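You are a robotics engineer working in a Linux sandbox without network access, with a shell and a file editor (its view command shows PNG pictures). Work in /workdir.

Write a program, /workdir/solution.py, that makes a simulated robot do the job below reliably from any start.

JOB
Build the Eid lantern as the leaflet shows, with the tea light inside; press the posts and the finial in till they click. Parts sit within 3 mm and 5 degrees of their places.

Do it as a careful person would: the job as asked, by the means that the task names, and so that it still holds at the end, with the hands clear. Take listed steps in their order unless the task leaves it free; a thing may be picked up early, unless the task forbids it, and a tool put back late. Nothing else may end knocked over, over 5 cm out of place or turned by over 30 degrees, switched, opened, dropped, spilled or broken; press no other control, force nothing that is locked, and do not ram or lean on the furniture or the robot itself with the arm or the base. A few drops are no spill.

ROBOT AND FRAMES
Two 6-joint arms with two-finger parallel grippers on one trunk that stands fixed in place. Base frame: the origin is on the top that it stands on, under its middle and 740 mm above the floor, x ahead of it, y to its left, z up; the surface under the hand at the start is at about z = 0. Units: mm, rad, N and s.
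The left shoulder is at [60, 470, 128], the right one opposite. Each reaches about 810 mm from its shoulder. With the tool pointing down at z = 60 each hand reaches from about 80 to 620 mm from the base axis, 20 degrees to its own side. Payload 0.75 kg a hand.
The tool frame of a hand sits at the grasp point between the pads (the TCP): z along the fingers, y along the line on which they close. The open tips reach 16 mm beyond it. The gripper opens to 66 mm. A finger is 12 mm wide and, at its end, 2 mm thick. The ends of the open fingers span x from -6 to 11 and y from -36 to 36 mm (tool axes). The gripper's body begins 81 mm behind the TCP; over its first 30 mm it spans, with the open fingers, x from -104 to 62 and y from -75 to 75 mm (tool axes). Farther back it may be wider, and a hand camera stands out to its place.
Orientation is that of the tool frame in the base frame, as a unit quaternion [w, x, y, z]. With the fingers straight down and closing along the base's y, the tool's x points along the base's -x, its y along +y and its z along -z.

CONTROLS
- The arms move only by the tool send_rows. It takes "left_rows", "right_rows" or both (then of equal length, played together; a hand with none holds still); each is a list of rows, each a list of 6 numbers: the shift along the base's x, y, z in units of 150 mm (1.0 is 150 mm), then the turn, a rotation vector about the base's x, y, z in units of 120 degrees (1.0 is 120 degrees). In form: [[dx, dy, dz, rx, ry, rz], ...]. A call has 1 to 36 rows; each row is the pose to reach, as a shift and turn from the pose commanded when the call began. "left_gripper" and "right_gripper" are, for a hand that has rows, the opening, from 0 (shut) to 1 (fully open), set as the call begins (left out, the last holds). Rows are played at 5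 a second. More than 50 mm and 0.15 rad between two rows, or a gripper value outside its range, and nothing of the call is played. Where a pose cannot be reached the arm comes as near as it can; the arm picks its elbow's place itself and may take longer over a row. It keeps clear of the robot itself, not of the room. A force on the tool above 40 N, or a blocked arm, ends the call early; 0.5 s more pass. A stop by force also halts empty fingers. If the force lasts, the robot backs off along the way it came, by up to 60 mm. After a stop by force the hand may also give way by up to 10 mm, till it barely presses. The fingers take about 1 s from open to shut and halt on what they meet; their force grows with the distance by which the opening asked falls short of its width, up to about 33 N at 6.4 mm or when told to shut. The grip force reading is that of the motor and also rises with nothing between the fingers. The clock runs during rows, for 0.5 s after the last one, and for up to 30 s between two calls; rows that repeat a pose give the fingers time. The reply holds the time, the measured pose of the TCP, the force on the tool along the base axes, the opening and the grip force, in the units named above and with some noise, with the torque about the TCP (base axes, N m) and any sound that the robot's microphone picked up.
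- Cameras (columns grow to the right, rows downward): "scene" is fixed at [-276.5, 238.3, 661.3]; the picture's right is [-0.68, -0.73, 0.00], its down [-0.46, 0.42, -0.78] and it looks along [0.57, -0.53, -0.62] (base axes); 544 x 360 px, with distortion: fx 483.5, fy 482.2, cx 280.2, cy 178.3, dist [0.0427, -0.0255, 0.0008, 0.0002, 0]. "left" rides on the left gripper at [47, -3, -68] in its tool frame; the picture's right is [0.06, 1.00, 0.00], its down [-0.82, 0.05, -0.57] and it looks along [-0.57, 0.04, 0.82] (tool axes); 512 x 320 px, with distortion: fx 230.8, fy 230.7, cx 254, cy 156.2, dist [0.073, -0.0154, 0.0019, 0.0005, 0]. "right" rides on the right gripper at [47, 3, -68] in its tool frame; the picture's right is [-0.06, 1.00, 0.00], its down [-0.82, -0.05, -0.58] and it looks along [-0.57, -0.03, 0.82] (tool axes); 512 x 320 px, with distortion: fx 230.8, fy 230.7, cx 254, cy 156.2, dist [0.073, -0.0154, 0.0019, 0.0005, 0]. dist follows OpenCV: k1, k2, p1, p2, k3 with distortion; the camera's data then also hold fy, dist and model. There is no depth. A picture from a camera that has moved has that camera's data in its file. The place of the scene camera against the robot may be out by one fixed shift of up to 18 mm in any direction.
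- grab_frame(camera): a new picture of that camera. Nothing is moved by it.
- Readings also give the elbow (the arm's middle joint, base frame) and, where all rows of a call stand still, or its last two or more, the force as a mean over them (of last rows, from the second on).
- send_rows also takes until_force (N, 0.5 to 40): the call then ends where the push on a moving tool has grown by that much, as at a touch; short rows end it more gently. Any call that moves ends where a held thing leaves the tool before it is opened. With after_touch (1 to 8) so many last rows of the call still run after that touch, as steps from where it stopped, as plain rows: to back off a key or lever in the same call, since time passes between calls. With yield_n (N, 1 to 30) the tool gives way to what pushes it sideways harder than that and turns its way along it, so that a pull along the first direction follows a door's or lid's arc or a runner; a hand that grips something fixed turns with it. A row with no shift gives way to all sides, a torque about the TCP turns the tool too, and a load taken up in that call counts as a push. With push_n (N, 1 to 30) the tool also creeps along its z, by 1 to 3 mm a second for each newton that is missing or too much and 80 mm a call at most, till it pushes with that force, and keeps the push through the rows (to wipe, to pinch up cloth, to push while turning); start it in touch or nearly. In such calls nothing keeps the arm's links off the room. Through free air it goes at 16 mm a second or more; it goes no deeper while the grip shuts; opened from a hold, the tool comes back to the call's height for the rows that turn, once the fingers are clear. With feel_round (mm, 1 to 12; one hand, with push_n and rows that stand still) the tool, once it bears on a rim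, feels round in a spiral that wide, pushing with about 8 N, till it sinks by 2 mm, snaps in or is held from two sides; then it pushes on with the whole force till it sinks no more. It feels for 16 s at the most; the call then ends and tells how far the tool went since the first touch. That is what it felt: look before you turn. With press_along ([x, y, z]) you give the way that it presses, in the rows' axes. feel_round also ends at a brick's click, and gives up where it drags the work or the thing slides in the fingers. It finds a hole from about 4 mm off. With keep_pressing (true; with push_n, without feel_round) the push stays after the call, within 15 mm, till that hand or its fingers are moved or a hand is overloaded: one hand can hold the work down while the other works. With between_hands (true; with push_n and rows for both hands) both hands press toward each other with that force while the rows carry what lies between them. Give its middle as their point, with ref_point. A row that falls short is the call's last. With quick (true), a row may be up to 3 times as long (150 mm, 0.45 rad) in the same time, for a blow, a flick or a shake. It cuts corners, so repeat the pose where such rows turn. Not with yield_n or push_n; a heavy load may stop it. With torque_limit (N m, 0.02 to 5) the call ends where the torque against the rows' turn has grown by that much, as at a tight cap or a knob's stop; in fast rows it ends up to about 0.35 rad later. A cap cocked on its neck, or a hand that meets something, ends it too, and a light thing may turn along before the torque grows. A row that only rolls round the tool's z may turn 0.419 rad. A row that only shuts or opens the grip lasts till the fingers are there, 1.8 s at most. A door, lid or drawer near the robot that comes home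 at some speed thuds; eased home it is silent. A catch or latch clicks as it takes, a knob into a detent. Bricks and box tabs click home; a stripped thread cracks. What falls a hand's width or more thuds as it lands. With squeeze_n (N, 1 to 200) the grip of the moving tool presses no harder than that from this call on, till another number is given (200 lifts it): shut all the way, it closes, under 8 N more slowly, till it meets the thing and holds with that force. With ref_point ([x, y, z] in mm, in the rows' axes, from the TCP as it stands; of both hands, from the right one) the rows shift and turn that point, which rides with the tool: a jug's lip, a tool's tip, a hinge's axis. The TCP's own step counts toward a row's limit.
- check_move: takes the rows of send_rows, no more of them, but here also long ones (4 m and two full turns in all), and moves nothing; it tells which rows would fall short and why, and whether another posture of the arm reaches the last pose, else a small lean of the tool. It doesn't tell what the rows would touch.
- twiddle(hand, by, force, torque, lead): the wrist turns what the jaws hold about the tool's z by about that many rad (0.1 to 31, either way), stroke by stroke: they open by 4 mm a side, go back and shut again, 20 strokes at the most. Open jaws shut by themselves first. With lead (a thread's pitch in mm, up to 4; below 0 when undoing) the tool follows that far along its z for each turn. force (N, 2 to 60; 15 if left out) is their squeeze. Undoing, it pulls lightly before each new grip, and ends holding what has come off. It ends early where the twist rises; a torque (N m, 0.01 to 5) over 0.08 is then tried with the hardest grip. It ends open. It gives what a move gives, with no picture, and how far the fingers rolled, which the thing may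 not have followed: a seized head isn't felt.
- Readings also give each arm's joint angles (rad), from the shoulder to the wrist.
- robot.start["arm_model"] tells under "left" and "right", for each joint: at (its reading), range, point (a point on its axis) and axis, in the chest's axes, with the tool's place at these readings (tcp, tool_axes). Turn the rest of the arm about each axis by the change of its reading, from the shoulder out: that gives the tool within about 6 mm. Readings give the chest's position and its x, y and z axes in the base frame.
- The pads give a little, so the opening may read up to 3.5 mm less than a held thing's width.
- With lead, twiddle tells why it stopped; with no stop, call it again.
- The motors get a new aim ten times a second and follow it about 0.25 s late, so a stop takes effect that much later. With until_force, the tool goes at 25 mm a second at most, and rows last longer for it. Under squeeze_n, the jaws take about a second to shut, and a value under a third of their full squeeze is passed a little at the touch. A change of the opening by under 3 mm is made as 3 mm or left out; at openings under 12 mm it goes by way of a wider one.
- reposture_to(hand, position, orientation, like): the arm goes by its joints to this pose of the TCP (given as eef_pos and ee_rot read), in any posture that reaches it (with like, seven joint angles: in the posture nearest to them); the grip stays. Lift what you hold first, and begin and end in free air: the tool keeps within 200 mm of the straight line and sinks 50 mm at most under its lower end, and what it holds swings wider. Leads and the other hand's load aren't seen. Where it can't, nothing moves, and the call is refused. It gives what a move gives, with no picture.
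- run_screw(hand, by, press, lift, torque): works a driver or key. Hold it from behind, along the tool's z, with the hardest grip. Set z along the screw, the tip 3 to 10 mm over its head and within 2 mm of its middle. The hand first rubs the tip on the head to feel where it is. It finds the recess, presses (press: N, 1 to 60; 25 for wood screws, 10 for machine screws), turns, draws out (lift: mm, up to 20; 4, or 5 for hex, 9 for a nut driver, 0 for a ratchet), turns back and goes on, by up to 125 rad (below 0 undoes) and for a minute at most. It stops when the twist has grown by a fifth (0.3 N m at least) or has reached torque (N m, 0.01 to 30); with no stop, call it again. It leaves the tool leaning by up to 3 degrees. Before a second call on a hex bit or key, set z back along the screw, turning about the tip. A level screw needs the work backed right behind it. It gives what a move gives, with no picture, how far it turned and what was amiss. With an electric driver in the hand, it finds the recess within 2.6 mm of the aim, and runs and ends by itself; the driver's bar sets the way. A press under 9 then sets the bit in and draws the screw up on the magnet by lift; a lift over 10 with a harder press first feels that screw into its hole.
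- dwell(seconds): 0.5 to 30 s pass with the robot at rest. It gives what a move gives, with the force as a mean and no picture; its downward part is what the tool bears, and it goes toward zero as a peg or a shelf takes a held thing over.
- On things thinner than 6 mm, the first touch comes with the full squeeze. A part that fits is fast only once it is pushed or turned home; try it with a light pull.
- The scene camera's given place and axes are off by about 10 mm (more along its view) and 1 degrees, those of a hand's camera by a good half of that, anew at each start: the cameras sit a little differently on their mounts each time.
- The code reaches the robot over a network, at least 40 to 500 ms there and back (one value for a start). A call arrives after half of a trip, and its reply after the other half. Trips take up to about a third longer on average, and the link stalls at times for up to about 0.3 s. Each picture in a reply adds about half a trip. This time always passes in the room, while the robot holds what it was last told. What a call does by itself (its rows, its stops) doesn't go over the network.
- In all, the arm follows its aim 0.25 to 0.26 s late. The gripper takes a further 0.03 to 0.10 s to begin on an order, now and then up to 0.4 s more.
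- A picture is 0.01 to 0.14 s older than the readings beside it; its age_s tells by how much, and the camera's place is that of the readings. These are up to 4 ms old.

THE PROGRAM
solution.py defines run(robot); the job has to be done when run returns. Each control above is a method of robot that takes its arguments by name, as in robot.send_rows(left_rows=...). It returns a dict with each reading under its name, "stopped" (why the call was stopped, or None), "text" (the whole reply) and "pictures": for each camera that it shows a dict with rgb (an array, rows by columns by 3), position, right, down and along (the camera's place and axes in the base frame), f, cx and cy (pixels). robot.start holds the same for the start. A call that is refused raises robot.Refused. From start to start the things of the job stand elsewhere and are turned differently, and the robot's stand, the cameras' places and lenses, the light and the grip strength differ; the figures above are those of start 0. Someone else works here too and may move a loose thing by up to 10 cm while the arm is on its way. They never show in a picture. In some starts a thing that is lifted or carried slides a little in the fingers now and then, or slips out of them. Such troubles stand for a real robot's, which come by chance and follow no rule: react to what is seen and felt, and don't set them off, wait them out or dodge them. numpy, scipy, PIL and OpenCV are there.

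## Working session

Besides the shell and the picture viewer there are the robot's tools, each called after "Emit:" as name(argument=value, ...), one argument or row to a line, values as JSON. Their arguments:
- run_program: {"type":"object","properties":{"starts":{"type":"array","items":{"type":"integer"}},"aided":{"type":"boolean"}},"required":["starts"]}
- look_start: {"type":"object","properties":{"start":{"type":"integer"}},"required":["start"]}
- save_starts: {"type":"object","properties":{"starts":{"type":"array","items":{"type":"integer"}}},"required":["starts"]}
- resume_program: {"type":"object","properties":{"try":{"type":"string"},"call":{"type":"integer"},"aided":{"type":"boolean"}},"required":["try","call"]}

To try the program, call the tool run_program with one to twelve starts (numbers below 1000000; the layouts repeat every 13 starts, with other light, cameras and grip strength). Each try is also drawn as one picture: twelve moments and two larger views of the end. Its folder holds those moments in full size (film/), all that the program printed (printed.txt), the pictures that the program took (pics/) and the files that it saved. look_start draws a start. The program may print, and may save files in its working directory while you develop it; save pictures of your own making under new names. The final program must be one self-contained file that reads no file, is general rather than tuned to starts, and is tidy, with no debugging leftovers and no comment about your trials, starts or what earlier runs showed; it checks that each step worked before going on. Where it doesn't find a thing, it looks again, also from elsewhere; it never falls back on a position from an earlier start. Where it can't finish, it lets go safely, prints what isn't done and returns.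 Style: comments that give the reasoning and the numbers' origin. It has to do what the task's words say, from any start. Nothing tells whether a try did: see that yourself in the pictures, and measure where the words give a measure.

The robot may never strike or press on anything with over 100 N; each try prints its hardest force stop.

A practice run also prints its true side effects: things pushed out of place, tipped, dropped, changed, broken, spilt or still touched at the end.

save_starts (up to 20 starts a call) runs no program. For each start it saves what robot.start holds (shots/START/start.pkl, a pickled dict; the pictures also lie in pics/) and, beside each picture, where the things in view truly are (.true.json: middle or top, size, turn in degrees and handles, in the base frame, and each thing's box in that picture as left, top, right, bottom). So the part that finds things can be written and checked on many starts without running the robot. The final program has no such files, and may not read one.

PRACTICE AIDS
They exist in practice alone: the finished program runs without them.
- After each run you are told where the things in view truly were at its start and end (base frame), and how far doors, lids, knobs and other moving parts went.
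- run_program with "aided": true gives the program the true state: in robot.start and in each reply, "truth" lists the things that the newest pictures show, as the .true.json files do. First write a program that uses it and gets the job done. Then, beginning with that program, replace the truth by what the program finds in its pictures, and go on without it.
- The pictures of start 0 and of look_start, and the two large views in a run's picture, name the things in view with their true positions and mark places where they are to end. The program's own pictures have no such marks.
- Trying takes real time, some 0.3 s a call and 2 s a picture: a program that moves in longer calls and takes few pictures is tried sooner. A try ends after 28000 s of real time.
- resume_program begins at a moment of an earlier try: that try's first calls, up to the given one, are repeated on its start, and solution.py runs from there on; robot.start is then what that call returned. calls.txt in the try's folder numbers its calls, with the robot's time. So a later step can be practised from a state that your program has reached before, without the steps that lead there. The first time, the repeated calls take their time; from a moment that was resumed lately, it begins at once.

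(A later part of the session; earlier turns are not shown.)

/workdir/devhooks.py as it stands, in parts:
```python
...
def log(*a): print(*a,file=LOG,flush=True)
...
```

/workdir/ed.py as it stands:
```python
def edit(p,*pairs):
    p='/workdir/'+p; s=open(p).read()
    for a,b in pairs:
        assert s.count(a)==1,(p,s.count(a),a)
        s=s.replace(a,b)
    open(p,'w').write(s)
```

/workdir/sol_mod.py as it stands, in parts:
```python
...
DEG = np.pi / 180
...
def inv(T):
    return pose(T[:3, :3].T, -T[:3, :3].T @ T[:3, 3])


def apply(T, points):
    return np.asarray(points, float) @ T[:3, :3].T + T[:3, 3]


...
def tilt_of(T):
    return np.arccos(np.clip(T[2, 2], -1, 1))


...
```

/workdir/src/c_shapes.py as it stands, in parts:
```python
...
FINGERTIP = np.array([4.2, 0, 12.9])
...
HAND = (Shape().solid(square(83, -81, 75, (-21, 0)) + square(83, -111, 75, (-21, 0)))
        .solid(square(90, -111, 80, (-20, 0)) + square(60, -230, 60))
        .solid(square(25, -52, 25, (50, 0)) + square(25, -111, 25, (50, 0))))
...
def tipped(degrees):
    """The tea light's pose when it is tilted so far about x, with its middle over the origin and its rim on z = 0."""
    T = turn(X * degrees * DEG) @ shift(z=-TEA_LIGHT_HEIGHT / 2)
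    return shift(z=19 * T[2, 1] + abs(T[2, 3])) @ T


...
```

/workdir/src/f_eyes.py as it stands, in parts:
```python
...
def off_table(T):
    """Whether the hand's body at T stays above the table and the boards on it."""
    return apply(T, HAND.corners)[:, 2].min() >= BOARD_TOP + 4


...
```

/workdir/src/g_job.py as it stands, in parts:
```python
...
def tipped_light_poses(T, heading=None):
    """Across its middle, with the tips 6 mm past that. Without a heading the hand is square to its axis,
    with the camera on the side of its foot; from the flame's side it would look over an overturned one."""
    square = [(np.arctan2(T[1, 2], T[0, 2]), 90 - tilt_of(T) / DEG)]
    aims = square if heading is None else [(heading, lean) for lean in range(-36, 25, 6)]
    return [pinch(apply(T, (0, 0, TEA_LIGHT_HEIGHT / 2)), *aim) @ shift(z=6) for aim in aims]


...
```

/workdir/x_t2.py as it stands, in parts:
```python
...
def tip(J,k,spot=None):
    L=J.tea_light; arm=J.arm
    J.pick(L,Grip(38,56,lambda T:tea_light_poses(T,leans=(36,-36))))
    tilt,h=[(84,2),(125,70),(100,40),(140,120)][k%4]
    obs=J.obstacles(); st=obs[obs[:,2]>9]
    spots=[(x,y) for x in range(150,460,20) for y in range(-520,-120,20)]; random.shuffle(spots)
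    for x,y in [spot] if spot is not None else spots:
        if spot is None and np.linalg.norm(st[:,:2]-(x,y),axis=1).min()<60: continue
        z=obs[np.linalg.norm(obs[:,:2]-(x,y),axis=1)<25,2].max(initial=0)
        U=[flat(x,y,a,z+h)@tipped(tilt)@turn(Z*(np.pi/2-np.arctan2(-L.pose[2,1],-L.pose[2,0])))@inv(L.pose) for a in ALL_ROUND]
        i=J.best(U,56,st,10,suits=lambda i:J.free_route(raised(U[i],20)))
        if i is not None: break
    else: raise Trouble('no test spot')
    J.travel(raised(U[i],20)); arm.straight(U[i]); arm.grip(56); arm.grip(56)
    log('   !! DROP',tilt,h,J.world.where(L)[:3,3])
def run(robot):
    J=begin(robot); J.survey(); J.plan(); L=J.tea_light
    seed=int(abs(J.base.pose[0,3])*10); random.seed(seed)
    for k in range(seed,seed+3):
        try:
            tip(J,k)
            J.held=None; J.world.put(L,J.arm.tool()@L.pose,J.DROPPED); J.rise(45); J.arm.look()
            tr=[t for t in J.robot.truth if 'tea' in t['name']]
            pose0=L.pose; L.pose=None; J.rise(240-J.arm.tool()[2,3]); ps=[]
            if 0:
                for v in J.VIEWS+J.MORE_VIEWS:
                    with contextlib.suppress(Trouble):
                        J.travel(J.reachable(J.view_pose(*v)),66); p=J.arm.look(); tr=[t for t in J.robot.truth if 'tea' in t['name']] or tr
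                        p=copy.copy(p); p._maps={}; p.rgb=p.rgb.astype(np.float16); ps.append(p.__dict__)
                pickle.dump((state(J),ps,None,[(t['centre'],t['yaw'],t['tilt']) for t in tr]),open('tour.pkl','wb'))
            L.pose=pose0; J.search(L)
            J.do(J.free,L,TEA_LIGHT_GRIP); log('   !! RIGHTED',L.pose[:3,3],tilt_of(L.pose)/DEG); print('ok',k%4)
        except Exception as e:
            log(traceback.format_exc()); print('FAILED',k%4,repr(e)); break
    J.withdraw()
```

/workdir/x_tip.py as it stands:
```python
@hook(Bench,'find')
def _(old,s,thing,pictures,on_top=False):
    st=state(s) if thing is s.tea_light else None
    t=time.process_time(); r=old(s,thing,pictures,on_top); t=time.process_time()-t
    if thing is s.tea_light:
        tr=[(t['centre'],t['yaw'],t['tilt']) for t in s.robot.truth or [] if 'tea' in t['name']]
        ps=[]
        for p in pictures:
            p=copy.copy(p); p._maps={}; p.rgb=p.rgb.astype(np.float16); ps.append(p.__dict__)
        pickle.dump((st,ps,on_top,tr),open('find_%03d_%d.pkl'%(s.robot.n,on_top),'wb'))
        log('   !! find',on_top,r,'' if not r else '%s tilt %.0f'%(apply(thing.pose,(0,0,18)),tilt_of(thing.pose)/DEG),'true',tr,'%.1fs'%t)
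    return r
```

```bash
cd /workdir && for s in 15 16 17 19 20; do echo "=== $s"; grep -E '!! (DROP|RIGHTED|Trouble|Lost|LOST|SHOVE|find [A-Za-z]* True|MOVED [^b])|grip for|Gone' runs/086_start$s/log.txt | cut -c1-170; done
```

```text
=== 15
   !! find False True [ 233.67 -356.11   25.54] tilt 0 true [([229.0, -354.0, 26.0], -151.0, 0)] 0.4s
   !! DROP 125 70 [ 293.5  -345.16  103.39]
   !! find False True [ 351.03 -333.81   17.31] tilt 0 true [([344.0, -331.0, 18.0], 156.0, 0)] 0.8s
   grip for tea light 0 [ 350.95 -333.84   -0.69]
   !! RIGHTED [ 305. -425.    8.] 0.0
   !! DROP 100 40 [ 303.52 -365.27   68.16]
   !! find True True [ 501.22 -332.34   34.19] tilt 94 true [([503.0, -332.0, 18.0], 158.0, 92)] 1.2s
   grip for tea light 3 [ 507.88 -315.66   35.37]
   !! find False True [ 508.38 -334.25   22.06] tilt 92 true [([503.0, -332.0, 18.0], 158.0, 92)] 1.1s
   !! Trouble the hand finds no way to take the tea light
   grip for tea light 6 [ 515.17 -317.59   22.64]
   !! find True True [ 449.78 -311.9    30.28] tilt 94 true [([447.0, -313.0, 18.0], 21.0, 92)] 1.1s
   grip for tea light 0 [ 456.06 -328.71   31.67]
   !! find False True [ 451.62 -314.27   19.61] tilt 1 true [([446.0, -313.0, 18.0], -169.0, 0)] 1.1s
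   grip for tea light 0 [ 451.5  -314.09    1.61]
   !! RIGHTED [ 455. -325.    0.] 0.0
   !! Trouble no test spot
=== 16
   !! find False True [ 213.31 -522.21   17.93] tilt 0 true [([200.0, -519.0, 18.0], -153.0, 0)] 0.6s
   !! DROP 100 40 [ 245.9  -194.37   59.74]
   !! find False True [ 254.07 -201.3    21.26] tilt 91 true [([238.0, -198.0, 18.0], 50.0, 92)] 1.1s
   grip for tea light 0 [ 240.95 -188.98   21.47]
   !! find False True [ 214.93 -188.84   16.97] tilt 2 true [([200.0, -186.0, 18.0], -10.0, 0)] 0.7s
   !! RIGHTED [ 214.61 -189.2    -1.02] 1.5313492292043782
   !! DROP 140 120 [ 175.55 -159.92  141.59]
   !! find False True [ 244.57 -154.29   17.  ] tilt 0 true [([230.0, -152.0, 18.0], -18.0, 0)] 0.9s
   !! RIGHTED [ 244.47 -154.37   -1.  ] 0.41124841912512955
   !! DROP 84 2 [ 404.06 -508.84   25.72]
   !! find False True [ 436.17 -474.38   15.37] tilt 132 true [([423.0, -471.0, 13.0], -119.0, 133)] 0.6s
   grip for tea light 0 [ 445.73 -483.88   27.3 ]
   !! find False True [ 470.   -466.71   19.3 ] tilt 1 true [([455.0, -460.0, 18.0], 40.0, 0)] 1.3s
   !! RIGHTED [ 469.63 -466.58    1.31] 1.2439020126289932
=== 17
   !! find False True [ 343.31 -543.16   16.83] tilt 0 true [([349.0, -537.0, 18.0], -109.0, 0)] 0.3s
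   !! DROP 84 2 [ 187.59 -368.66   28.33]
   !! find False True [ 194.5  -314.67   13.22] tilt 133 true [([196.0, -311.0, 13.0], -133.0, 133)] 0.9s
   grip for tea light 1 [ 187.98 -303.27   25.52]
   !! Trouble there is no free spot for the tea light
   grip for tea light 2 [ 187.38 -302.67   25.52]
   !! find False True [ 187.51 -319.69   13.09] tilt 134 true [([189.0, -317.0, 13.0], -124.0, 133)] 1.2s
   !! Trouble there is no free spot for the tea light
   grip for tea light 1 [ 175.96 -313.86   25.64]
   !! Trouble there is no free spot for the tea light
   grip for tea light 2 [ 174.56 -315.66   25.32]
   !! Trouble there is no free spot for the tea light
   grip for tea light 2 [ 174.3  -316.34   25.39]
   !! Trouble there is no free spot for the tea light
   grip for tea light 2 [ 174.43 -316.2    25.49]
   !! find False True [ 153.47 -240.65   13.66] tilt 129 true [([155.0, -241.0, 13.0], -72.0, 132)] 1.0s
   grip for tea light 0 [ 154.3  -254.67   24.92]
   !! find False True [ 149.87 -242.12   18.73] tilt 1 true [([150.0, -240.0, 18.0], -62.0, 0)] 1.0s
   grip for tea light 0 [ 149.5  -241.89    0.74]
   !! RIGHTED [ 130. -250.    0.] 0.0
   !! DROP 125 70 [ 153.63 -265.06   94.2 ]
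   !! find False True [ 225.47 -295.99   19.97] tilt 92 true [([225.0, -293.0, 18.0], -109.0, 92)] 0.8s
   grip for tea light 0 [ 208.77 -289.28   20.51]
   !! find False True [ 145.66 -239.17   19.13] tilt 1 true [([146.0, -237.0, 18.0], -154.0, 0)] 1.1s
   grip for tea light 0 [ 145.31 -238.98    1.14]
   !! RIGHTED [ 130. -225.    0.] 0.0
478  619.2 !! LOST tea light held [ -27.33 -158.68  101.64] [ 66.82 -68.79 -22.03] o0.0 stopped in row 28 (right hand): the held thing left the tool; the commanded pose i
=== 19
   !! find False True [ 150.37 -159.01   17.88] tilt 1 true [([145.0, -158.0, 18.0], 165.0, 0)] 0.6s
   !! DROP 125 70 [ 176.78 -138.81   91.96]
   !! find False True [ 186.18 -133.48   20.06] tilt 92 true [([181.0, -132.0, 18.0], -133.0, 92)] 2.0s
   grip for tea light 0 [ 202.89 -126.82   20.6 ]
   !! find False True [ 216.82 -139.95   17.1 ] tilt 1 true [([211.0, -139.0, 18.0], -62.0, 0)] 1.0s
   grip for tea light 0 [ 217.02 -140.05   -0.9 ]
   !! RIGHTED [ 205. -150.    0.] 0.0
   !! DROP 100 40 [ 196.7  -202.34   62.15]
   !! find False True [ 164.01 -194.82   14.99] tilt 131 true [([160.0, -194.0, 13.0], -5.0, 133)] 0.9s
   grip for tea light 0 [ 177.48 -197.19   26.69]
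   !! find False True [ 195.54 -190.58   17.78] tilt 1 true [([191.0, -190.0, 18.0], -176.0, 0)] 0.9s
   !! RIGHTED [ 195.74 -190.64   -0.22] 0.6564437850154059
448  362.4 !! LOST tea light held [-146.45  -23.59  120.44] [-0.5  -3.6   2.39] o3.5 stopped in row 8 (right hand): the held thing left the tool; the commanded pose is no
=== 20
   !! find False True [ 125.93 -340.27   16.96] tilt 0 true [([127.0, -339.0, 18.0], 2.0, 0)] 0.4s
   !! DROP 140 120 [ 153.67 -303.7   144.2 ]
   !! find True True [ 297.42 -411.75   37.93] tilt 0 true [([305.0, -416.0, 26.0], -119.0, 0)] 0.8s
   !! RIGHTED [ 297.37 -411.87   19.93] 0.41211619742205835
   !! DROP 84 2 [ 296.01 -382.53   28.19]
   !! find False True [ 278.8  -372.7    25.86] tilt 92 true [([282.0, -372.0, 26.0], -118.0, 92)] 0.7s
   grip for tea light 0 [ 294.29 -381.84   26.57]
 76  124.3 !! LOST tea light held [  44.72 -194.15   59.51] [ 51.03 -17.55 -35.04] o0.0 stopped in row 13 (right hand): the held thing left the tool; the commanded pose i
   !! find False True [ 282.74 -446.53   26.75] tilt 1 true [([284.0, -445.0, 26.0], 155.0, 0)] 0.9s
   !! RIGHTED [ 282.61 -446.72    8.75] 0.7358586136345656
   !! DROP 125 70 [ 236.46 -159.16   92.1 ]
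   !! find False True [ 208.18 -163.41   11.28] tilt 133 true [([208.0, -162.0, 13.0], 73.0, 133)] 0.9s
   grip for tea light 1 [ 195.11 -164.53   23.61]
   !! find True True [ 275.45 -431.61   21.32] tilt 133 true [([277.0, -430.0, 21.0], -41.0, 132)] 0.7s
   grip for tea light 0 [ 277.33 -418.55   33.56]
   !! find False True [ 281.9  -429.46   26.64] tilt 0 true [([283.0, -429.0, 26.0], -123.0, 0)] 0.8s
   !! RIGHTED [ 281.95 -429.59    8.64] 0.45775675953082934
```

```bash
cd /workdir && sed -n 1,75p src/c_shapes.py && sed -n 140,163p src/c_shapes.py && cat src/*.py > /tmp/solm.py && cd /tmp && python3 - <<'E'
from solm import *
for t in (90,120,128,130,132.5,134,136,138):
    T=tipped(t); G=tipped_light_poses(T)[0]
    print(t, apply(G,HAND.corners)[:,2].min().round(1), apply(G,FINGERTIP).round(1), off_table(G))
E
grep -n -B3 -A12 'no free spot' /workdir/runs/086_start17/log.txt | cut -c1-180 | head -80
```

```text
# ---------------------------------------------------------------- the things (mm, measured in close-up pictures)

def finger_shape(side):
    """One finger in the tool frame, with its tip's inner face on y = 0: a wedge and its wide root."""
    def points(*p):
        return np.array(p, float) * (1, side, 1)
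    near, far, outer = points((9.1, -0.2, 12.9), (-0.8, -0.2, 12.9), (9.1, 1.6, 12.9))
    outer_back, far_back = points((18.6, 22.6, -35), (-18.3, 4.7, -35))
    shape = Shape().line(outer, outer_back, (1, 0, -0.3), -side * Y, "black")
    shape.line(far, far_back, (0, -side, -0.3), X, "black").line(near, far, (0, -side, -0.3), -Z, "black")
    shape.solid(points((9, 0, 12.8), (-0.7, 0, 12.8), (9, 1.5, 12.8), (-0.7, 1.5, 12.8),
                       (19.5, 5.3, -40), (19.5, 24.6, -40), (-30, 8.3, -68), (-30, 34, -68)))
    return shape.solid(points(*[(x, y, z) for x, z in ((19.5, -40), (25, -44), (27, -54), (22, -66), (0, -66))
                                for y in (6, 27)]))


FINGERS = [(side, finger_shape(side)) for side in (1, -1)]
FINGERTIP = np.array([4.2, 0, 12.9])
# The gripper's body as the task gives it, a wider part behind it up to the wrist, and the camera.
HAND = (Shape().solid(square(83, -81, 75, (-21, 0)) + square(83, -111, 75, (-21, 0)))
        .solid(square(90, -111, 80, (-20, 0)) + square(60, -230, 60))
        .solid(square(25, -52, 25, (50, 0)) + square(25, -111, 25, (50, 0))))


def fingers_in(picture, camera_in_tool, opening, wanted=False):
    return [(picture, shape, inv(camera_in_tool) @ shift(y=side * opening / 2), wanted) for side, shape in FINGERS]


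def find_mount(pictures, nominal):
    """The camera's true place on the hand, from the outline of the fully open fingers.

    A fit that begins too far off settles on each finger's long edge alone, which is 55 % of the outline. So it
    is begun from ever farther places (mm, camera axes) till both fingers are met all round."""
    def scene(x):
        return [item for p in pictures for item in fingers_in(p, nominal @ nudge(x), 66.0, True)]
    cov = np.diag(np.square([4, 4, 9] + [0.5 * DEG] * 3))
    places = itertools.product((0, -7, 7), (0, -6, 6, -12, 12), (0, -12, 12, -24, 24))
    for place in sorted(places, key=lambda p: np.linalg.norm(np.divide(p, (4, 4, 9)))):
        fit = Fit(scene, cov, [*place, 0, 0, 0], 30)
        if np.reshape(list(fit.found.values()), (-1, len(FINGERS))).mean(0).min() > 0.75:
            return nominal @ nudge(fit.x)
    raise Trouble("the hand's camera does not show the fingers")


BASE_TOP, BOARD_TOP = 18.0, 8.0
SOCKETS = [shift(42 * sx, 42 * sy, BASE_TOP) for sx, sy in ((1, 1), (1, -1), (-1, 1), (-1, -1))]
POST_LENGTH, PEG_LENGTH = 100.0, 12.0
POST_TOP = BASE_TOP + POST_LENGTH
PANEL_WIDTH, PANEL_HEIGHT, PANEL_THICKNESS = 75.0, 97.0, 2.0
TEA_LIGHT_HEIGHT, OVERTURNED, RING_HEIGHT = 16.0, 132.5, 4.0
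COLLAR_TOP, EAVE_DEPTH, FINIAL_PEG, CRESCENT_MIDDLE = 62.0, 7.0, 9.8, 28.0
RACK_DEPTH = 13.0
RACK_POSTS = [shift(x, y, 21) for y in (-40, -95) for x in (28, -28)]
RACK_PANELS = [shift(0, y, 8) for y in (12, 46, 80, 114)]


def base_shape():
    shape = Shape().stack([square(57, 0), square(57, BASE_TOP)], [None, "green", "green"])
    for socket in SOCKETS:
        mouth = apply(socket, square(7.1, 0))
        for a, b in zip(mouth, np.roll(mouth, -1, 0)):
            shape.line(a, b, Z, np.cross(unit(b - a), Z), "green")
    top = BASE_TOP + RING_HEIGHT
    ring = [circle(23.1, BASE_TOP), circle(23.1, top), circle(19.8, top), circle(19.8, BASE_TOP)]
    shape.stack(ring, [None, "gold", "gold", "gold", None], hides=False)
    shape.patch("green", np.vstack([border(square(52, BASE_TOP)), circle(31, BASE_TOP)]))
    shape.patch("green", border(square(66, BASE_TOP / 2)), -1)
    return shape.patch("gold", circle(21.5, top), 0.7).patch("gold", circle(8, top), -0.5).lying(90 * DEG)


def post_shape():
    """16 mm square with a groove 3 wide and 4 deep in each face, on a wooden peg; the origin is at its shoulder."""
    face = np.array([(7.9, -7.9, 0), (7.9, -1.5, 0), (4, -1.5, 0), (4, 1.5, 0), (7.9, 1.5, 0)])

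def finial_shape():
    """A round-tipped peg under a barrel, and on it a crescent in the x-z plane; the origin is at its shoulder."""
    profile = ((1.5, -9.8), (3.2, -8.4), (4, -6), (4, 0), (9, 0), (9, 13.5), (3, 16.5))
    shape = Shape(0.45).stack([circle(r, z, 20) for r, z in profile], ["gold"] * 7 + [None])
    outer = [(11.7 * np.sin(a), CRESCENT_MIDDLE - 11.7 * np.cos(a)) for a in np.linspace(-126, 126, 17) * DEG]
    inner = [(9 * np.sin(a), 32.8 - 9 * np.cos(a)) for a in np.linspace(-103, 103, 17) * DEG]
    # Each ring is one cut across the crescent, from horn to horn.
    cuts = [[(xo, -1.5, zo), (xo, 1.5, zo), (xi, 1.5, zi), (xi, -1.5, zi)] for (xo, zo), (xi, zi) in zip(outer, inner)]
    shape.stack(cuts, ["gold"] * 18)
    # It lies with its crescent level, toward +x and 2 degrees down.
    shape.patch("gold", [(x, y, 13) for x in (2, 7, 12) for y in (-5, 0, 5)] + [(19, y, 10) for y in (-4, 0, 4)])
    shape.patch("gold", [(x, y, 10) for x in (-5, 24, 29) for y in ((0,) if x < 0 else (-9.5, 9.5))], 0.3)
    shape.patch("gold", border(square(32, 8, 18, (12, 0))), -1.5)
    level = pose(np.array([Y, Z, X]).T, (0, 0, 9.4))
    # After a fall the crescent may also stand on its rim, 6 degrees up.
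    rest, on_rim = level @ turn(X * 2 * DEG), level @ turn(X * -6 * DEG) @ turn(Z * 90 * DEG)
    about_face = flat(22, 0, np.pi)
    return shape.lying(2 * np.pi, rest, [about_face @ rest, on_rim, about_face @ on_rim])


BASE, POST, RACK, TEA_LIGHT = base_shape(), post_shape(), rack_shape(), tea_light_shape()
BOARD, ROOF, FINIAL = board_shape(), roof_shape(), finial_shape()
PANELS = {colour: panel_shape(colour) for colour in ("purple", "green")}
90 77.9 [ 0. -0. 13.] True
120 42.5 [-0.   3.  15.3] True
128 22.5 [-0.   3.7 15.2] True
130 17.5 [-0.   3.9 15.1] True
132.5 11.1 [-0.   4.1 15. ] False
134 7.3 [-0.   4.2 14.9] False
136 2.2 [-0.   4.3 14.8] False
138 -2.9 [-0.   4.5 14.6] False
43- 41   88.7 inch     tool [ 188.5 -304.6   26.6] F [ 0.2 -0.6  1.1] o51.9  
44- 42   91.2 grip     tool [ 188.6 -304.3   26.2] F [0.  0.1 1. ] o35.9  
45- 43   93.3 straight held [ -85.04 -113.82   47.11] [124.82  49.01   8.09] F [ 0.3 -0.8 -1.7] o35.9  
46:   !! Trouble there is no free spot for the tea light
47- 44  102.0 travel   held [ -86.54 -113.07   50.18] [124.81  50.24   9.38] F [-1.5 -1.6  0.1] o35.9  
48- 45   look tea li 0.64/191 s2.7  grip [ 0.69 -0.08 -1.57  0.32  2.54 -0.36] -> held [ -85.74 -113.92   51.89] [122.52  49.76  10.86]
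49- 46  104.6 straight held [ -86.56 -113.38   33.44] [124.89  50.16   9.73] F [-0.5  1.   0.7] o35.9  
50- 47  105.9 inch     held [ -85.2  -113.4    29.87] [124.9   50.2    9.71] F [-0.7 -0.5  2.1] o35.9  
51- 48  107.2 inch     held [ -84.36 -113.75   28.1 ] [124.9   50.22   9.7 ] F [0.  1.1 3.5] o35.9  
52- 49  108.5 inch     held [ -84.93 -113.28   26.98] [125.2   50.05   9.94] F [-0.9 -1.3 11.7] o35.9  
53- 50  110.0 relax    held [ -84.93 -113.28   27.18] [125.25  49.88   9.86] F [-0.3  0.3  2.1] o35.9  
54- 51  111.7 grip     held [ -84.46 -112.74   27.08] [125.27  49.8   10.06] F [ 0.6  0.5 -0.1] o46.9  
55- 52  113.8 rise     tool [ 188.8 -304.2   70.7] F [-0.3 -0.9 -2.1] o46.9  
56- 53  113.8 ask pose [ 189. -315.   27.] NO  row 8, 9, 10, 11 (row 8: joint 6 at its end (1 is at the shoulder); short by 3.0 mm and 1.204 rad; an
57- 54  113.8 ask pose [ 189. -316.   26.] NO  row 8, 9, 10, 11 (row 8: joint 6 at its end (1 is at the shoulder); short by 3.0 mm and 1.257 rad; an
58- 55  113.8 ask pose [ 189. -314.   27.] NO  row 8, 9, 10, 11 (row 8: joint 6 at its end (1 is at the shoulder); short by 2.0 mm and 1.152 rad; an
--
85- 78  132.8 inch     tool [ 178.3 -312.9   26.9] F [0.2 0.8 0.8] o51.9  
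86- 79  135.3 grip     tool [ 178.3 -313.7   26.3] F [-0.3  0.9  1.9] o38.5  
87- 80  137.4 straight held [ -95.81 -126.52   46.67] [128.03 -40.82  -4.37] F [-0.5  0.2 -2.7] o38.5  
88:   !! Trouble there is no free spot for the tea light
89- 81  137.4 ask route [ 178. -314.   51.] yes
90- 82  147.9 travel   held [ -96.48 -124.88   51.16] [128.1  -41.02  -3.76] F [0.9 0.5 0. ] o38.5  
91- 83   look tea li 0.71/180 s5.4  grip [ 0.12  0.91  0.06 -0.83  0.72  0.69] -> held [ -97.35 -125.33   51.11] [128.32 -41.36  -5.28]
92- 84  150.4 straight held [ -96.18 -125.08   35.16] [127.84 -40.53  -3.53] F [0.9 0.  1.5] o38.5  
93- 85  151.8 inch     held [ -96.26 -125.91   32.57] [128.03 -40.5   -3.62] F [0.1 0.7 1.3] o38.5  
94- 86  153.0 inch     held [ -95.3  -124.61   29.37] [128.03 -40.52  -3.47] F [-1.   0.3  1.3] o38.5  
95- 87  154.4 inch     held [ -95.75 -125.94   26.39] [128.04 -40.6   -3.51] F [0.  0.2 0.7] o38.5  
96- 88  155.8 inch     held [ -95.81 -125.32   25.58] [127.98 -40.72  -3.39] F [-3.6 -3.6 13.8] o38.5  
97- 89  157.2 relax    held [ -96.06 -126.46   25.73] [127.88 -40.53  -3.86] F [1.2 0.1 0. ] o38.5  
98- 90  159.0 grip     held [ -95.34 -125.68   26.  ] [127.76 -40.66  -3.47] F [ 0.4  0.5 -0.2] o49.5  
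99- 91  161.1 rise     tool [ 179.9 -313.6   72.1] F [-0.8  0.3 -1.7] o49.5  
100- 92  161.1 ask pose [ 182. -321.   27.] yes
--
111-102  176.3 inch     tool [ 183.6 -319.2   26.5] F [ 1.  -0.2  0.8] o52.5  
112-103  178.6 grip     tool [ 183.5 -319.6   25.7] F [-0.4 -0.4  5.7] o36.5  
113-104  180.7 straight held [ -96.97 -129.18   46.93] [127.93 -38.16   1.02] F [-0.8  0.4 -2. ] o36.5  
114:   !! Trouble there is no free spot for the tea light
115-105  180.7 ask route [ 183. -321.   51.] yes
116-106  190.4 travel   held [ -96.67 -127.57   50.63] [126.75 -40.73  -4.66] F [1.1 2.7 0. ] o36.5  
117-107   !! SLIDE tea light [-0.03  0.23 -0.05  1.41 -0.52  3.14]
118-107   look tea li 0.97/163 s0.4  grip [-0.    0.02  0.    0.15  0.01  0.16] -> held [ -96.82 -127.69   50.59] [126.16 -43.78  -8.22]
119-108  192.8 straight held [ -97.35 -126.86   32.8 ] [126.99 -40.74  -4.62] F [0.5 0.3 1.3] o36.5  
120-109  194.1 inch     held [ -96.59 -126.32   30.59] [126.94 -40.54  -4.54] F [0.2 0.2 2. ] o36.5  
121-110  195.4 inch     held [ -97.49 -127.86   27.39] [126.86 -40.51  -4.51] F [-0.6  1.3  1.5] o36.5  
122-111  196.7 inch     held [ -97.77 -128.27   25.59] [126.88 -40.55  -4.37] F [-0.3 -1.1  5.4] o36.5  
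123-112  197.8 inch     held [ -97.68 -128.17   25.49] [126.88 -40.55  -4.37] F [ 0.2 -0.9  6.4] o36.5 out of reach right hand out of reach, approached as far as the arm can: row 1
124-113  199.4 relax    held [ -97.53 -128.06   25.6 ] [127.   -40.62  -4.25] F [-1.7 -1.7  2. ] o36.5  
125-114  201.1 grip     held [ -97.54 -127.73   25.4 ] [126.97 -40.78  -4.31] F [-0.4 -0.5  0.1] o47.5  
126-115  203.2 rise     tool [ 183.1 -321.8   71.1] F [ 0.4 -0.3 -1.8] o47.5  
--
149-138  220.9 inch     tool [ 182.3 -321.3   26.6] F [-0.3  0.   0.9] o52.5  
150-139  223.5 grip     tool [ 182.7 -321.1   26.2] F [0.1 0.4 2.8] o36.7  
151-140  225.6 straight held [ -97.45 -130.67   47.1 ] [128.18 -37.71   1.57] F [-0.9  0.7 -1.9] o36.7  
152:   !! Trouble there is no free spot for the tea light
153-141  225.6 ask route [ 182. -322.   51.] yes
154-142  235.8 travel   held [ -97.11 -127.38   50.56] [127.1  -40.33  -4.33] F [ 1.1  1.5 -1. ] o36.7  
155-143   !! SLIDE tea light [ 0.09  0.18 -0.04  1.43 -0.43  3.21]
156-143   look tea li 0.96/162 s0.4  grip [-0.    0.02  0.01  0.16  0.02  0.13] -> held [ -97.17 -127.85   50.53] [126.62 -43.39  -7.85]
157-144  238.2 straight held [ -96.62 -127.7    34.07] [126.97 -40.28  -4.4 ] F [0.7 0.8 1.5] o36.5  
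158-145  239.6 inch     held [ -98.41 -127.58   31.09] [127.07 -40.5   -4.32] F [0.5 0.1 1.4] o36.5  
159-146  240.8 inch     held [ -98.17 -127.76   27.1 ] [127.12 -40.41  -4.43] F [-0.4  0.9  0.9] o36.5  
160-147  242.1 inch     held [ -98.24 -128.19   25.49] [127.17 -40.24  -4.37] F [-0.8 -0.2  4.4] o36.5  
161-148  243.2 inch     held [ -98.12 -128.07   25.48] [127.06 -40.22  -4.35] F [-0.9 -0.4  4.8] o36.5 out of reach right hand out of reach, approached as far as the arm can: row 1
162-149  244.7 relax    held [ -97.46 -127.52   25.68] [127.21 -40.27  -3.91] F [0.7 0.7 0. ] o36.5  
163-150  246.4 grip     held [ -97.21 -127.56   25.68] [127.03 -40.55  -4.01] F [ 0.2  0.3 -0.2] o47.5  
164-151  248.6 rise     tool [ 183.1 -321.4   71.2] F [ 0.4  0.4 -1.5] o47.5  
--
186-173  264.6 inch     tool [ 184.6 -319.5   27. ] F [-0.2  0.6  1.6] o51.5  
187-174  267.0 grip     tool [ 184.1 -319.4   26.3] F [ 0.4 -0.   3.4] o36.7  
188-175  269.1 straight held [ -97.48 -128.04   46.37] [127.66 -37.65   1.42] F [-0.2 -0.6 -1.4] o36.7  
189:   !! Trouble there is no free spot for the tea light
190-176  269.1 ask route [ 183. -322.   51.] yes
191-177  281.2 travel   held [ -97.46 -127.39   50.49] [127.19 -40.03  -3.93] F [1.1 1.  0.1] o36.7  
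192-178   !! SLIDE tea light [ 1.13 -0.1   1.01  0.97 -4.14  1.7 ]
193-178   look tea li 0.94/168 s0.3  grip [ 0.01  0.02 -0.    0.13 -0.06  0.09] -> held [ -98.32 -127.18   49.62] [123.21 -40.85  -7.29]
194-179  283.8 straight held [ -96.47 -127.71   34.33] [126.92 -40.17  -3.59] F [-0.4  0.4  0.8] o36.7  
195-180  285.1 inch     held [ -98.4  -128.3    30.75] [126.91 -40.26  -3.76] F [1.1 0.4 0.3] o36.7  
196-181  286.4 inch     held [ -98.73 -128.12   28.55] [126.96 -40.14  -3.55] F [0.4 0.9 1.1] o36.7  
197-182  287.7 inch     held [ -97.91 -127.86   26.37] [127.11 -40.13  -3.54] F [-0.8  0.2  6.3] o36.7  
```

```bash
cd /workdir && python3 - <<'E'
from ed import edit
edit('src/g_job.py',
('''    """Across its middle, with the tips 6 mm past that. Without a heading the hand is square to its axis,
    with the camera on the side of its foot; from the flame's side it would look over an overturned one."""
    square = [(np.arctan2(T[1, 2], T[0, 2]), 90 - tilt_of(T) / DEG)]
''','''    """Across its middle, with the tips 6 mm past that. Without a heading the hand is square to its axis, as far
    as the table lets it lean. The camera is on the foot's side; from the other it would look past the light."""
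    square = [(np.arctan2(T[1, 2], T[0, 2]), max(90 - tilt_of(T) / DEG, -40))]
'''))
edit('x_t2.py',("        except Exception as e:\n            log(traceback.format_exc()); print('FAILED',k%4,repr(e)); break","        except Exception as e:\n            log(traceback.format_exc()); print('FAILED',k%4,repr(e)); break"),
("tilt,h=[(84,2),(125,70),(100,40),(140,120)][k%4]","tilt,h=[(84,2),(110,30),(100,40),(90,12)][k%4]"))
E
awk 'length>120' src/*.py; cat src/*.py > /tmp/solm.py && cd /tmp && python3 - <<'E'
from solm import *
for t in (90,120,128,130,132.5,134,136,138):
    T=tipped(t); G=tipped_light_poses(T)[0]; U=tipped(53)@inv(T)@G
    print(t, apply(G,HAND.corners)[:,2].min().round(1), apply(U,HAND.corners)[:,2].min().round(1), apply(U,FINGERTIP).round(1))
E
cd /workdir; ./build.sh x_all.py x_tip.py x_t2.py
```

```text
90 77.9 24.4 [ 0.  -3.6 15.2]
120 42.5 24.4 [-0.  -3.6 15.2]
128 22.5 24.4 [-0.  -3.6 15.2]
130 17.5 24.4 [-0.  -3.6 15.2]
132.5 17.2 20.4 [-0.  -3.8 15.4]
134 17.0 18.0 [-0.  -3.9 15.5]
136 16.7 14.8 [-0.  -4.1 15.6]
138 16.4 11.6 [-0.  -4.2 15.7]
2461 solution.py
```

Emit:
run_program(
  starts=[17,18,21,22],
  aided=true,
)

```text
start 17: the program ran to its end; ended at 397 s after 106 calls; force stops 0; side effects: none; picture: runs/087_start17/film.png
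truly, at the start (base frame, mm): lantern base middle [281.0, -191.0, 11.0], turned 177.0 degrees; green lantern panel middle [462.0, -46.0, 57.0], turned -96.0 degrees; purple lantern panel middle [428.0, -43.0, 57.0], turned -96.0 degrees; purple lantern panel middle [360.0, -36.0, 57.0], turned -96.0 degrees; green lantern panel middle [394.0, -40.0, 57.0], turned -96.0 degrees; battery tea light middle [349.0, -537.0, 18.0], turned -109.0 degrees; lantern roof middle [376.0, -325.0, 39.0], turned -88.0 degrees; lantern post middle [258.0, 2.0, 65.0], turned -96.0 degrees; lantern post middle [252.0, -54.0, 65.0], turned -96.0 degrees; lantern post middle [312.0, -4.0, 65.0], turned -96.0 degrees; lantern post middle [307.0, -59.0, 65.0], turned -96.0 degrees; crescent finial middle [203.0, -482.0, 9.0], turned 40.0 degrees; lantern parts board middle [325.0, -405.0, 10.0], turned -90.0 degrees; green t-shirt middle [304.0, 208.0, 23.0], its own corners (two of the hem, then the upper outer ends) [[215.0, 188.0, 2.0], [285.0, 129.0, 15.0], [359.0, 120.0, 11.0], [269.0, 309.0, 1.0]], the middle of its top edge [411.0, 175.0, 14.0], 24% lying open; lantern leaflet middle [612.0, -211.0, 133.0], turned -92.0 degrees; lantern parts rack middle [349.0, -35.0, 11.0], turned -96.0 degrees
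truly, at the end (base frame, mm): lantern base middle [281.0, -191.0, 11.0], turned 177.0 degrees; green lantern panel middle [462.0, -46.0, 57.0], turned -96.0 degrees; purple lantern panel middle [428.0, -43.0, 57.0], turned -96.0 degrees; purple lantern panel middle [360.0, -36.0, 57.0], turned -96.0 degrees; green lantern panel middle [394.0, -40.0, 57.0], turned -96.0 degrees; lantern roof middle [376.0, -325.0, 39.0], turned -88.0 degrees; lantern post middle [258.0, 2.0, 65.0], turned -96.0 degrees; lantern post middle [252.0, -54.0, 65.0], turned -96.0 degrees; lantern post middle [312.0, -4.0, 65.0], turned -96.0 degrees; lantern post middle [307.0, -59.0, 65.0], turned -96.0 degrees; crescent finial middle [203.0, -482.0, 9.0], turned 40.0 degrees; green t-shirt middle [304.0, 208.0, 23.0], its own corners (two of the hem, then the upper outer ends) [[215.0, 188.0, 2.0], [285.0, 129.0, 15.0], [359.0, 120.0, 11.0], [269.0, 309.0, 1.0]], the middle of its top edge [411.0, 175.0, 14.0], 24% lying open; lantern parts rack middle [349.0, -35.0, 11.0], turned -96.0 degrees
ok 2
FAILED 3 Gone('the tea light is nowhere to be seen')

start 18: the program ran to its end; ended at 66 s after 32 calls; force stops 0; side effects: none; picture: runs/087_start18/film.png
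truly, at the start (base frame, mm): lantern base middle [274.0, -146.0, 11.0], turned 178.0 degrees; green lantern panel middle [318.0, 32.0, 57.0], turned -89.0 degrees; purple lantern panel middle [284.0, 31.0, 57.0], turned -89.0 degrees; purple lantern panel middle [216.0, 31.0, 57.0], turned -89.0 degrees; green lantern panel middle [250.0, 31.0, 57.0], turned -89.0 degrees; battery tea light middle [409.0, -83.0, 18.0], turned -82.0 degrees; lantern roof middle [350.0, -438.0, 37.0], turned -121.0 degrees; lantern post middle [110.0, 57.0, 65.0], turned -89.0 degrees; lantern post middle [111.0, 1.0, 65.0], turned -89.0 degrees; lantern post middle [165.0, 58.0, 65.0], turned -89.0 degrees; lantern post middle [166.0, 2.0, 65.0], turned -89.0 degrees; crescent finial middle [94.0, -329.0, 9.0], turned 139.0 degrees; lantern parts board middle [272.0, -367.0, 10.0], turned -68.0 degrees; green t-shirt middle [254.0, 258.0, 23.0], its own corners (two of the hem, then the upper outer ends) [[165.0, 238.0, 2.0], [235.0, 179.0, 15.0], [309.0, 170.0, 11.0], [219.0, 359.0, 1.0]], the middle of its top edge [361.0, 225.0, 14.0], 24% lying open; lantern leaflet middle [560.0, -200.0, 133.0], turned -92.0 degrees
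truly, at the end (base frame, mm): lantern base middle [274.0, -146.0, 11.0], turned 178.0 degrees; green lantern panel middle [318.0, 32.0, 57.0], turned -89.0 degrees; purple lantern panel middle [284.0, 31.0, 57.0], turned -89.0 degrees; purple lantern panel middle [216.0, 31.0, 57.0], turned -89.0 degrees; green lantern panel middle [250.0, 31.0, 57.0], turned -89.0 degrees; battery tea light middle [411.0, -82.0, 18.0], turned -83.0 degrees; lantern roof middle [350.0, -438.0, 37.0], turned -121.0 degrees; lantern post middle [110.0, 57.0, 65.0], turned -89.0 degrees; lantern post middle [111.0, 1.0, 65.0], turned -89.0 degrees; lantern post middle [165.0, 58.0, 65.0], turned -89.0 degrees; lantern post middle [166.0, 2.0, 65.0], turned -89.0 degrees; crescent finial middle [94.0, -329.0, 9.0], turned 139.0 degrees; lantern leaflet middle [560.0, -200.0, 133.0], turned -92.0 degrees; lantern parts rack middle [205.0, 31.0, 11.0], turned -89.0 degrees; green t-shirt middle [254.0, 258.0, 23.0], its own corners (two of the hem, then the upper outer ends) [[165.0, 238.0, 2.0], [235.0, 179.0, 15.0], [309.0, 170.0, 11.0], [219.0, 359.0, 1.0]], the middle of its top edge [361.0, 225.0, 14.0], 24% lying open; lantern parts board middle [272.0, -367.0, 10.0], turned -68.0 degrees
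FAILED 1 Trouble('no test spot')

start 21: the program ran to its end; ended at 395 s after 319 calls; force stops 0; side effects: none; picture: runs/087_start21/film.png
truly, at the start (base frame, mm): lantern base middle [281.0, -224.0, 11.0], turned -102.0 degrees; green lantern panel middle [381.0, -54.0, 57.0], turned -106.0 degrees; purple lantern panel middle [348.0, -45.0, 57.0], turned -106.0 degrees; purple lantern panel middle [283.0, -26.0, 57.0], turned -106.0 degrees; green lantern panel middle [316.0, -35.0, 57.0], turned -106.0 degrees; battery tea light middle [397.0, -202.0, 18.0], turned -54.0 degrees; lantern roof middle [386.0, -456.0, 37.0], turned 0.0 degrees; lantern post middle [190.0, 31.0, 65.0], turned -106.0 degrees; lantern post middle [174.0, -23.0, 65.0], turned -106.0 degrees; lantern post middle [242.0, 16.0, 65.0], turned -106.0 degrees; lantern post middle [226.0, -38.0, 65.0], turned -106.0 degrees; crescent finial middle [459.0, -275.0, 9.0], turned 101.0 degrees; lantern parts board middle [295.0, -395.0, 10.0], turned -96.0 degrees; green t-shirt middle [304.0, 208.0, 23.0], its own corners (two of the hem, then the upper outer ends) [[215.0, 188.0, 2.0], [285.0, 129.0, 15.0], [359.0, 120.0, 11.0], [269.0, 309.0, 1.0]], the middle of its top edge [411.0, 175.0, 14.0], 24% lying open; lantern leaflet middle [605.0, -221.0, 133.0], turned -90.0 degrees
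truly, at the end (base frame, mm): lantern base middle [281.0, -224.0, 11.0], turned -102.0 degrees; green lantern panel middle [381.0, -54.0, 57.0], turned -106.0 degrees; purple lantern panel middle [348.0, -45.0, 57.0], turned -106.0 degrees; purple lantern panel middle [283.0, -26.0, 57.0], turned -106.0 degrees; green lantern panel middle [316.0, -35.0, 57.0], turned -106.0 degrees; battery tea light middle [127.0, -251.0, 18.0], turned -42.0 degrees; lantern roof middle [386.0, -456.0, 37.0], turned 0.0 degrees; lantern post middle [190.0, 31.0, 65.0], turned -106.0 degrees; lantern post middle [174.0, -23.0, 65.0], turned -106.0 degrees; lantern post middle [242.0, 16.0, 65.0], turned -106.0 degrees; lantern post middle [226.0, -38.0, 65.0], turned -106.0 degrees; crescent finial middle [459.0, -275.0, 9.0], turned 101.0 degrees; lantern parts board middle [295.0, -395.0, 10.0], turned -96.0 degrees; lantern parts rack middle [273.0, -23.0, 11.0], turned -106.0 degrees; green t-shirt middle [304.0, 208.0, 23.0], its own corners (two of the hem, then the upper outer ends) [[215.0, 188.0, 2.0], [285.0, 129.0, 15.0], [359.0, 120.0, 11.0], [269.0, 309.0, 1.0]], the middle of its top edge [411.0, 175.0, 14.0], 24% lying open
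ok 2
ok 3
ok 0

start 22: the program ran to its end; ended at 64 s after 33 calls; force stops 0; side effects: none; picture: runs/087_start22/film.png
truly, at the start (base frame, mm): lantern base middle [367.0, -228.0, 11.0], turned 6.0 degrees; green lantern panel middle [350.0, -14.0, 57.0], turned -79.0 degrees; purple lantern panel middle [317.0, -20.0, 57.0], turned -79.0 degrees; purple lantern panel middle [250.0, -34.0, 57.0], turned -79.0 degrees; green lantern panel middle [283.0, -27.0, 57.0], turned -79.0 degrees; battery tea light middle [239.0, -374.0, 26.0], turned 86.0 degrees; lantern roof middle [387.0, -434.0, 39.0], turned 162.0 degrees; lantern post middle [141.0, -27.0, 65.0], turned -79.0 degrees; lantern post middle [152.0, -82.0, 65.0], turned -79.0 degrees; lantern post middle [195.0, -16.0, 65.0], turned -79.0 degrees; lantern post middle [206.0, -71.0, 65.0], turned -79.0 degrees; crescent finial middle [270.0, -523.0, 9.0], turned 141.0 degrees; lantern parts board middle [280.0, -409.0, 10.0], turned -90.0 degrees; green t-shirt middle [304.0, 208.0, 23.0], its own corners (two of the hem, then the upper outer ends) [[215.0, 188.0, 2.0], [285.0, 129.0, 15.0], [359.0, 120.0, 11.0], [269.0, 309.0, 1.0]], the middle of its top edge [411.0, 175.0, 14.0], 24% lying open; lantern leaflet middle [619.0, -220.0, 133.0], turned -90.0 degrees
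truly, at the end (base frame, mm): lantern base middle [367.0, -228.0, 11.0], turned 6.0 degrees; green lantern panel middle [350.0, -14.0, 57.0], turned -79.0 degrees; purple lantern panel middle [317.0, -20.0, 57.0], turned -79.0 degrees; purple lantern panel middle [250.0, -34.0, 57.0], turned -79.0 degrees; green lantern panel middle [283.0, -27.0, 57.0], turned -79.0 degrees; battery tea light middle [238.0, -374.0, 26.0], turned 86.0 degrees; lantern roof middle [387.0, -434.0, 38.0], turned 162.0 degrees; lantern post middle [141.0, -27.0, 65.0], turned -79.0 degrees; lantern post middle [152.0, -82.0, 65.0], turned -79.0 degrees; lantern post middle [195.0, -16.0, 65.0], turned -79.0 degrees; lantern post middle [206.0, -71.0, 65.0], turned -79.0 degrees; crescent finial middle [270.0, -523.0, 9.0], turned 141.0 degrees; lantern parts board middle [280.0, -409.0, 10.0], turned -90.0 degrees; green t-shirt middle [304.0, 208.0, 23.0], its own corners (two of the hem, then the upper outer ends) [[215.0, 188.0, 2.0], [285.0, 129.0, 15.0], [359.0, 120.0, 11.0], [269.0, 309.0, 1.0]], the middle of its top edge [411.0, 175.0, 14.0], 24% lying open; lantern parts rack middle [240.0, -36.0, 11.0], turned -79.0 degrees; lantern leaflet middle [619.0, -220.0, 133.0], turned -90.0 degrees
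FAILED 1 Trouble('no test spot')
```

```bash
cd /workdir && for s in 17 21; do echo "=== $s"; grep -E '!! (DROP|RIGHTED|Trouble|Lost|LOST|SHOVE|find [A-Za-z]* True|MOVED [^b])|grip for|Gone' runs/087_start$s/log.txt | cut -c1-170; done; grep -A40 'DROP 90' runs/087_start17/log.txt | cut -c1-170
```

```text
=== 17
   !! find False True [ 343.68 -542.67   16.66] tilt 1 true [([349.0, -537.0, 18.0], -109.0, 0)] 0.5s
   !! DROP 100 40 [ 155.8  -245.95   60.73]
   !! find False True [ 144.06 -241.1    20.91] tilt 91 true [([146.0, -240.0, 18.0], -125.0, 92)] 0.9s
   grip for tea light 0 [ 158.62 -251.67   21.22]
   !! find False True [ 136.64 -245.13   17.96] tilt 1 true [([139.0, -245.0, 18.0], 61.0, 0)] 1.0s
   !! RIGHTED [ 136.37 -244.96   -0.04] 1.0152591739737622
   !! DROP 90 12 [ 382.16 -495.34   38.52]
    raise Gone(f"the {thing.name} is nowhere to be seen")
<run_path>.Gone: the tea light is nowhere to be seen
=== 21
   !! find False True [ 401.55 -204.53   17.21] tilt 0 true [([397.0, -202.0, 18.0], -54.0, 0)] 0.7s
   !! DROP 100 40 [ 452.84 -194.41   59.27]
   !! find False True [ 431.98 -234.36   15.62] tilt 130 true [([430.0, -230.0, 13.0], -161.0, 133)] 1.2s
   grip for tea light 0 [ 436.53 -221.44   27.3 ]
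   !! find False True [ 442.61 -241.66   18.44] tilt 1 true [([439.0, -238.0, 18.0], 0.0, 0)] 1.1s
   !! RIGHTED [ 442.54 -241.92    0.44] 0.8493941038338196
   !! DROP 90 12 [ 406.57 -151.53   29.4 ]
   !! find False True [ 422.17 -183.22   14.47] tilt 130 true [([419.0, -179.0, 13.0], -146.0, 133)] 1.2s
   grip for tea light 0 [ 419.07 -169.84   26.11]
   !! find False True [ 432.81 -187.71   18.79] tilt 1 true [([429.0, -184.0, 18.0], -18.0, 0)] 1.2s
   !! RIGHTED [ 432.75 -187.88    0.79] 0.566529447030975
   !! DROP 84 2 [ 269.76 -352.61   29.23]
   !! find False True [ 269.85 -372.09   26.88] tilt 90 true [([267.0, -370.0, 26.0], -179.0, 92)] 1.1s
   grip for tea light 0 [ 269.87 -354.09   26.76]
132  274.0 !! LOST tea light held [  -4.55 -150.79   93.88] [100.74   4.86  28.22] o3.9 stopped in row 17 (right hand): the held thing left the tool; the commanded pose i
   !! find False True [ 165.91 -351.43   16.81] tilt 1 true [([163.0, -351.0, 22.0], -114.0, 13)] 1.1s
   grip for tea light 0 [ 166.1  -351.39   -1.19]
   !! Trouble there is no free spot for the tea light
   grip for tea light 0 [ 168.83 -351.67    3.21]
   !! RIGHTED [ 130. -250.    0.] 0.0
   !! DROP 90 12 [ 382.16 -495.34   38.52]
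 70  159.7 rise     tool [ 395.  -502.9   90.6] F [-0.2  0.2 -1.3] o56.0  
 72  163.3 rise     tool [ 395.3 -504.4  240. ] F [ 0.5  0.8 -1.2] o56.0  
 72   !! SEARCH tea light
   !! find False False  true [([494.0, -677.0, 19.0], -167.0, 70)] 3.5s
   !! find True False  true [([494.0, -677.0, 19.0], -167.0, 70)] 3.2s
 74  176.4 travel   tool [ 299.3 -539.3  268.8] F [ 1.4 -0.6  0.5] o66.0  
   !! find False False  true [([494.0, -677.0, 19.0], -167.0, 70)] 3.2s
   !! find True False  true [([494.0, -677.0, 19.0], -167.0, 70)] 3.1s
 76  185.6 travel   tool [ 298.7 -399.   279.5] F [-1.9 -1.2 -2.2] o66.0  
   !! find False False  true [([494.0, -677.0, 19.0], -167.0, 70)] 5.1s
   !! find True False  true [([494.0, -677.0, 19.0], -167.0, 70)] 5.3s
 78  199.2 travel   tool [ 509.1 -495.   252.2] F [-4.4  0.3 -2.1] o66.0  
   !! find False False  true [([494.0, -677.0, 19.0], -167.0, 70)] 5.0s
   !! find True False  true [([494.0, -677.0, 19.0], -167.0, 70)] 4.9s
 80  211.9 travel   tool [ 444.1 -384.   250.4] F [4.3 0.8 1.3] o66.0  
   !! find False False  true [([494.0, -677.0, 19.0], -167.0, 70)] 4.8s
   !! find True False  true [([494.0, -677.0, 19.0], -167.0, 70)] 4.3s
 82  223.8 travel   tool [ 317.7 -385.   249.8] F [2.6 0.1 1.5] o66.0  
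   !! find False False  true [([494.0, -677.0, 19.0], -167.0, 70)] 5.2s
   !! find True False  true [([494.0, -677.0, 19.0], -167.0, 70)] 5.2s
 84  237.2 travel   tool [ 254.1 -495.8  250.9] F [1.7 0.4 2.1] o66.0  
   !! find False False  true [([494.0, -677.0, 19.0], -167.0, 70)] 5.1s
   !! find True False  true [([494.0, -677.0, 19.0], -167.0, 70)] 4.8s
 86  250.1 travel   tool [ 315.2 -608.8  251.2] F [-3.1  0.8 -1.5] o66.0  
   !! find False False  true [([494.0, -677.0, 19.0], -167.0, 70)] 4.4s
   !! find True False  true [([494.0, -677.0, 19.0], -167.0, 70)] 5.3s
 88  268.5 travel   tool [ 446.4 -607.2  250.1] F [0.9 0.  1.1] o66.0  
   !! find False False  true [([494.0, -677.0, 19.0], -167.0, 70)] 4.5s
   !! find True False  true [([494.0, -677.0, 19.0], -167.0, 70)] 4.8s
 90  282.6 travel   tool [ 331.6 -300.7  281.7] F [2.8 0.5 2. ] o66.0  
   !! find False False  true [([494.0, -677.0, 19.0], -167.0, 70)] 4.4s
   !! find True False  true [([494.0, -677.0, 19.0], -167.0, 70)] 5.0s
 92  299.0 travel   tool [ 220.2 -330.   290.1] F [2.  1.4 1.3] o66.0  
   !! find False False  true [([494.0, -677.0, 19.0], -167.0, 70)] 4.6s
   !! find True False  true [([494.0, -677.0, 19.0], -167.0, 70)] 5.1s
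 94  313.3 travel   tool [ 378.9 -218.6  270.6] F [-3.6 -2.7 -1.5] o66.0  
   !! find False False  true [([494.0, -677.0, 19.0], -167.0, 70)] 5.2s
   !! find True False  true [([494.0, -677.0, 19.0], -167.0, 70)] 5.3s
 96  326.5 travel   tool [ 271.8 -219.5  280. ] F [3.  1.8 0.8] o66.0  
   !! find False False  true [([494.0, -677.0, 19.0], -167.0, 70)] 8.4s
```

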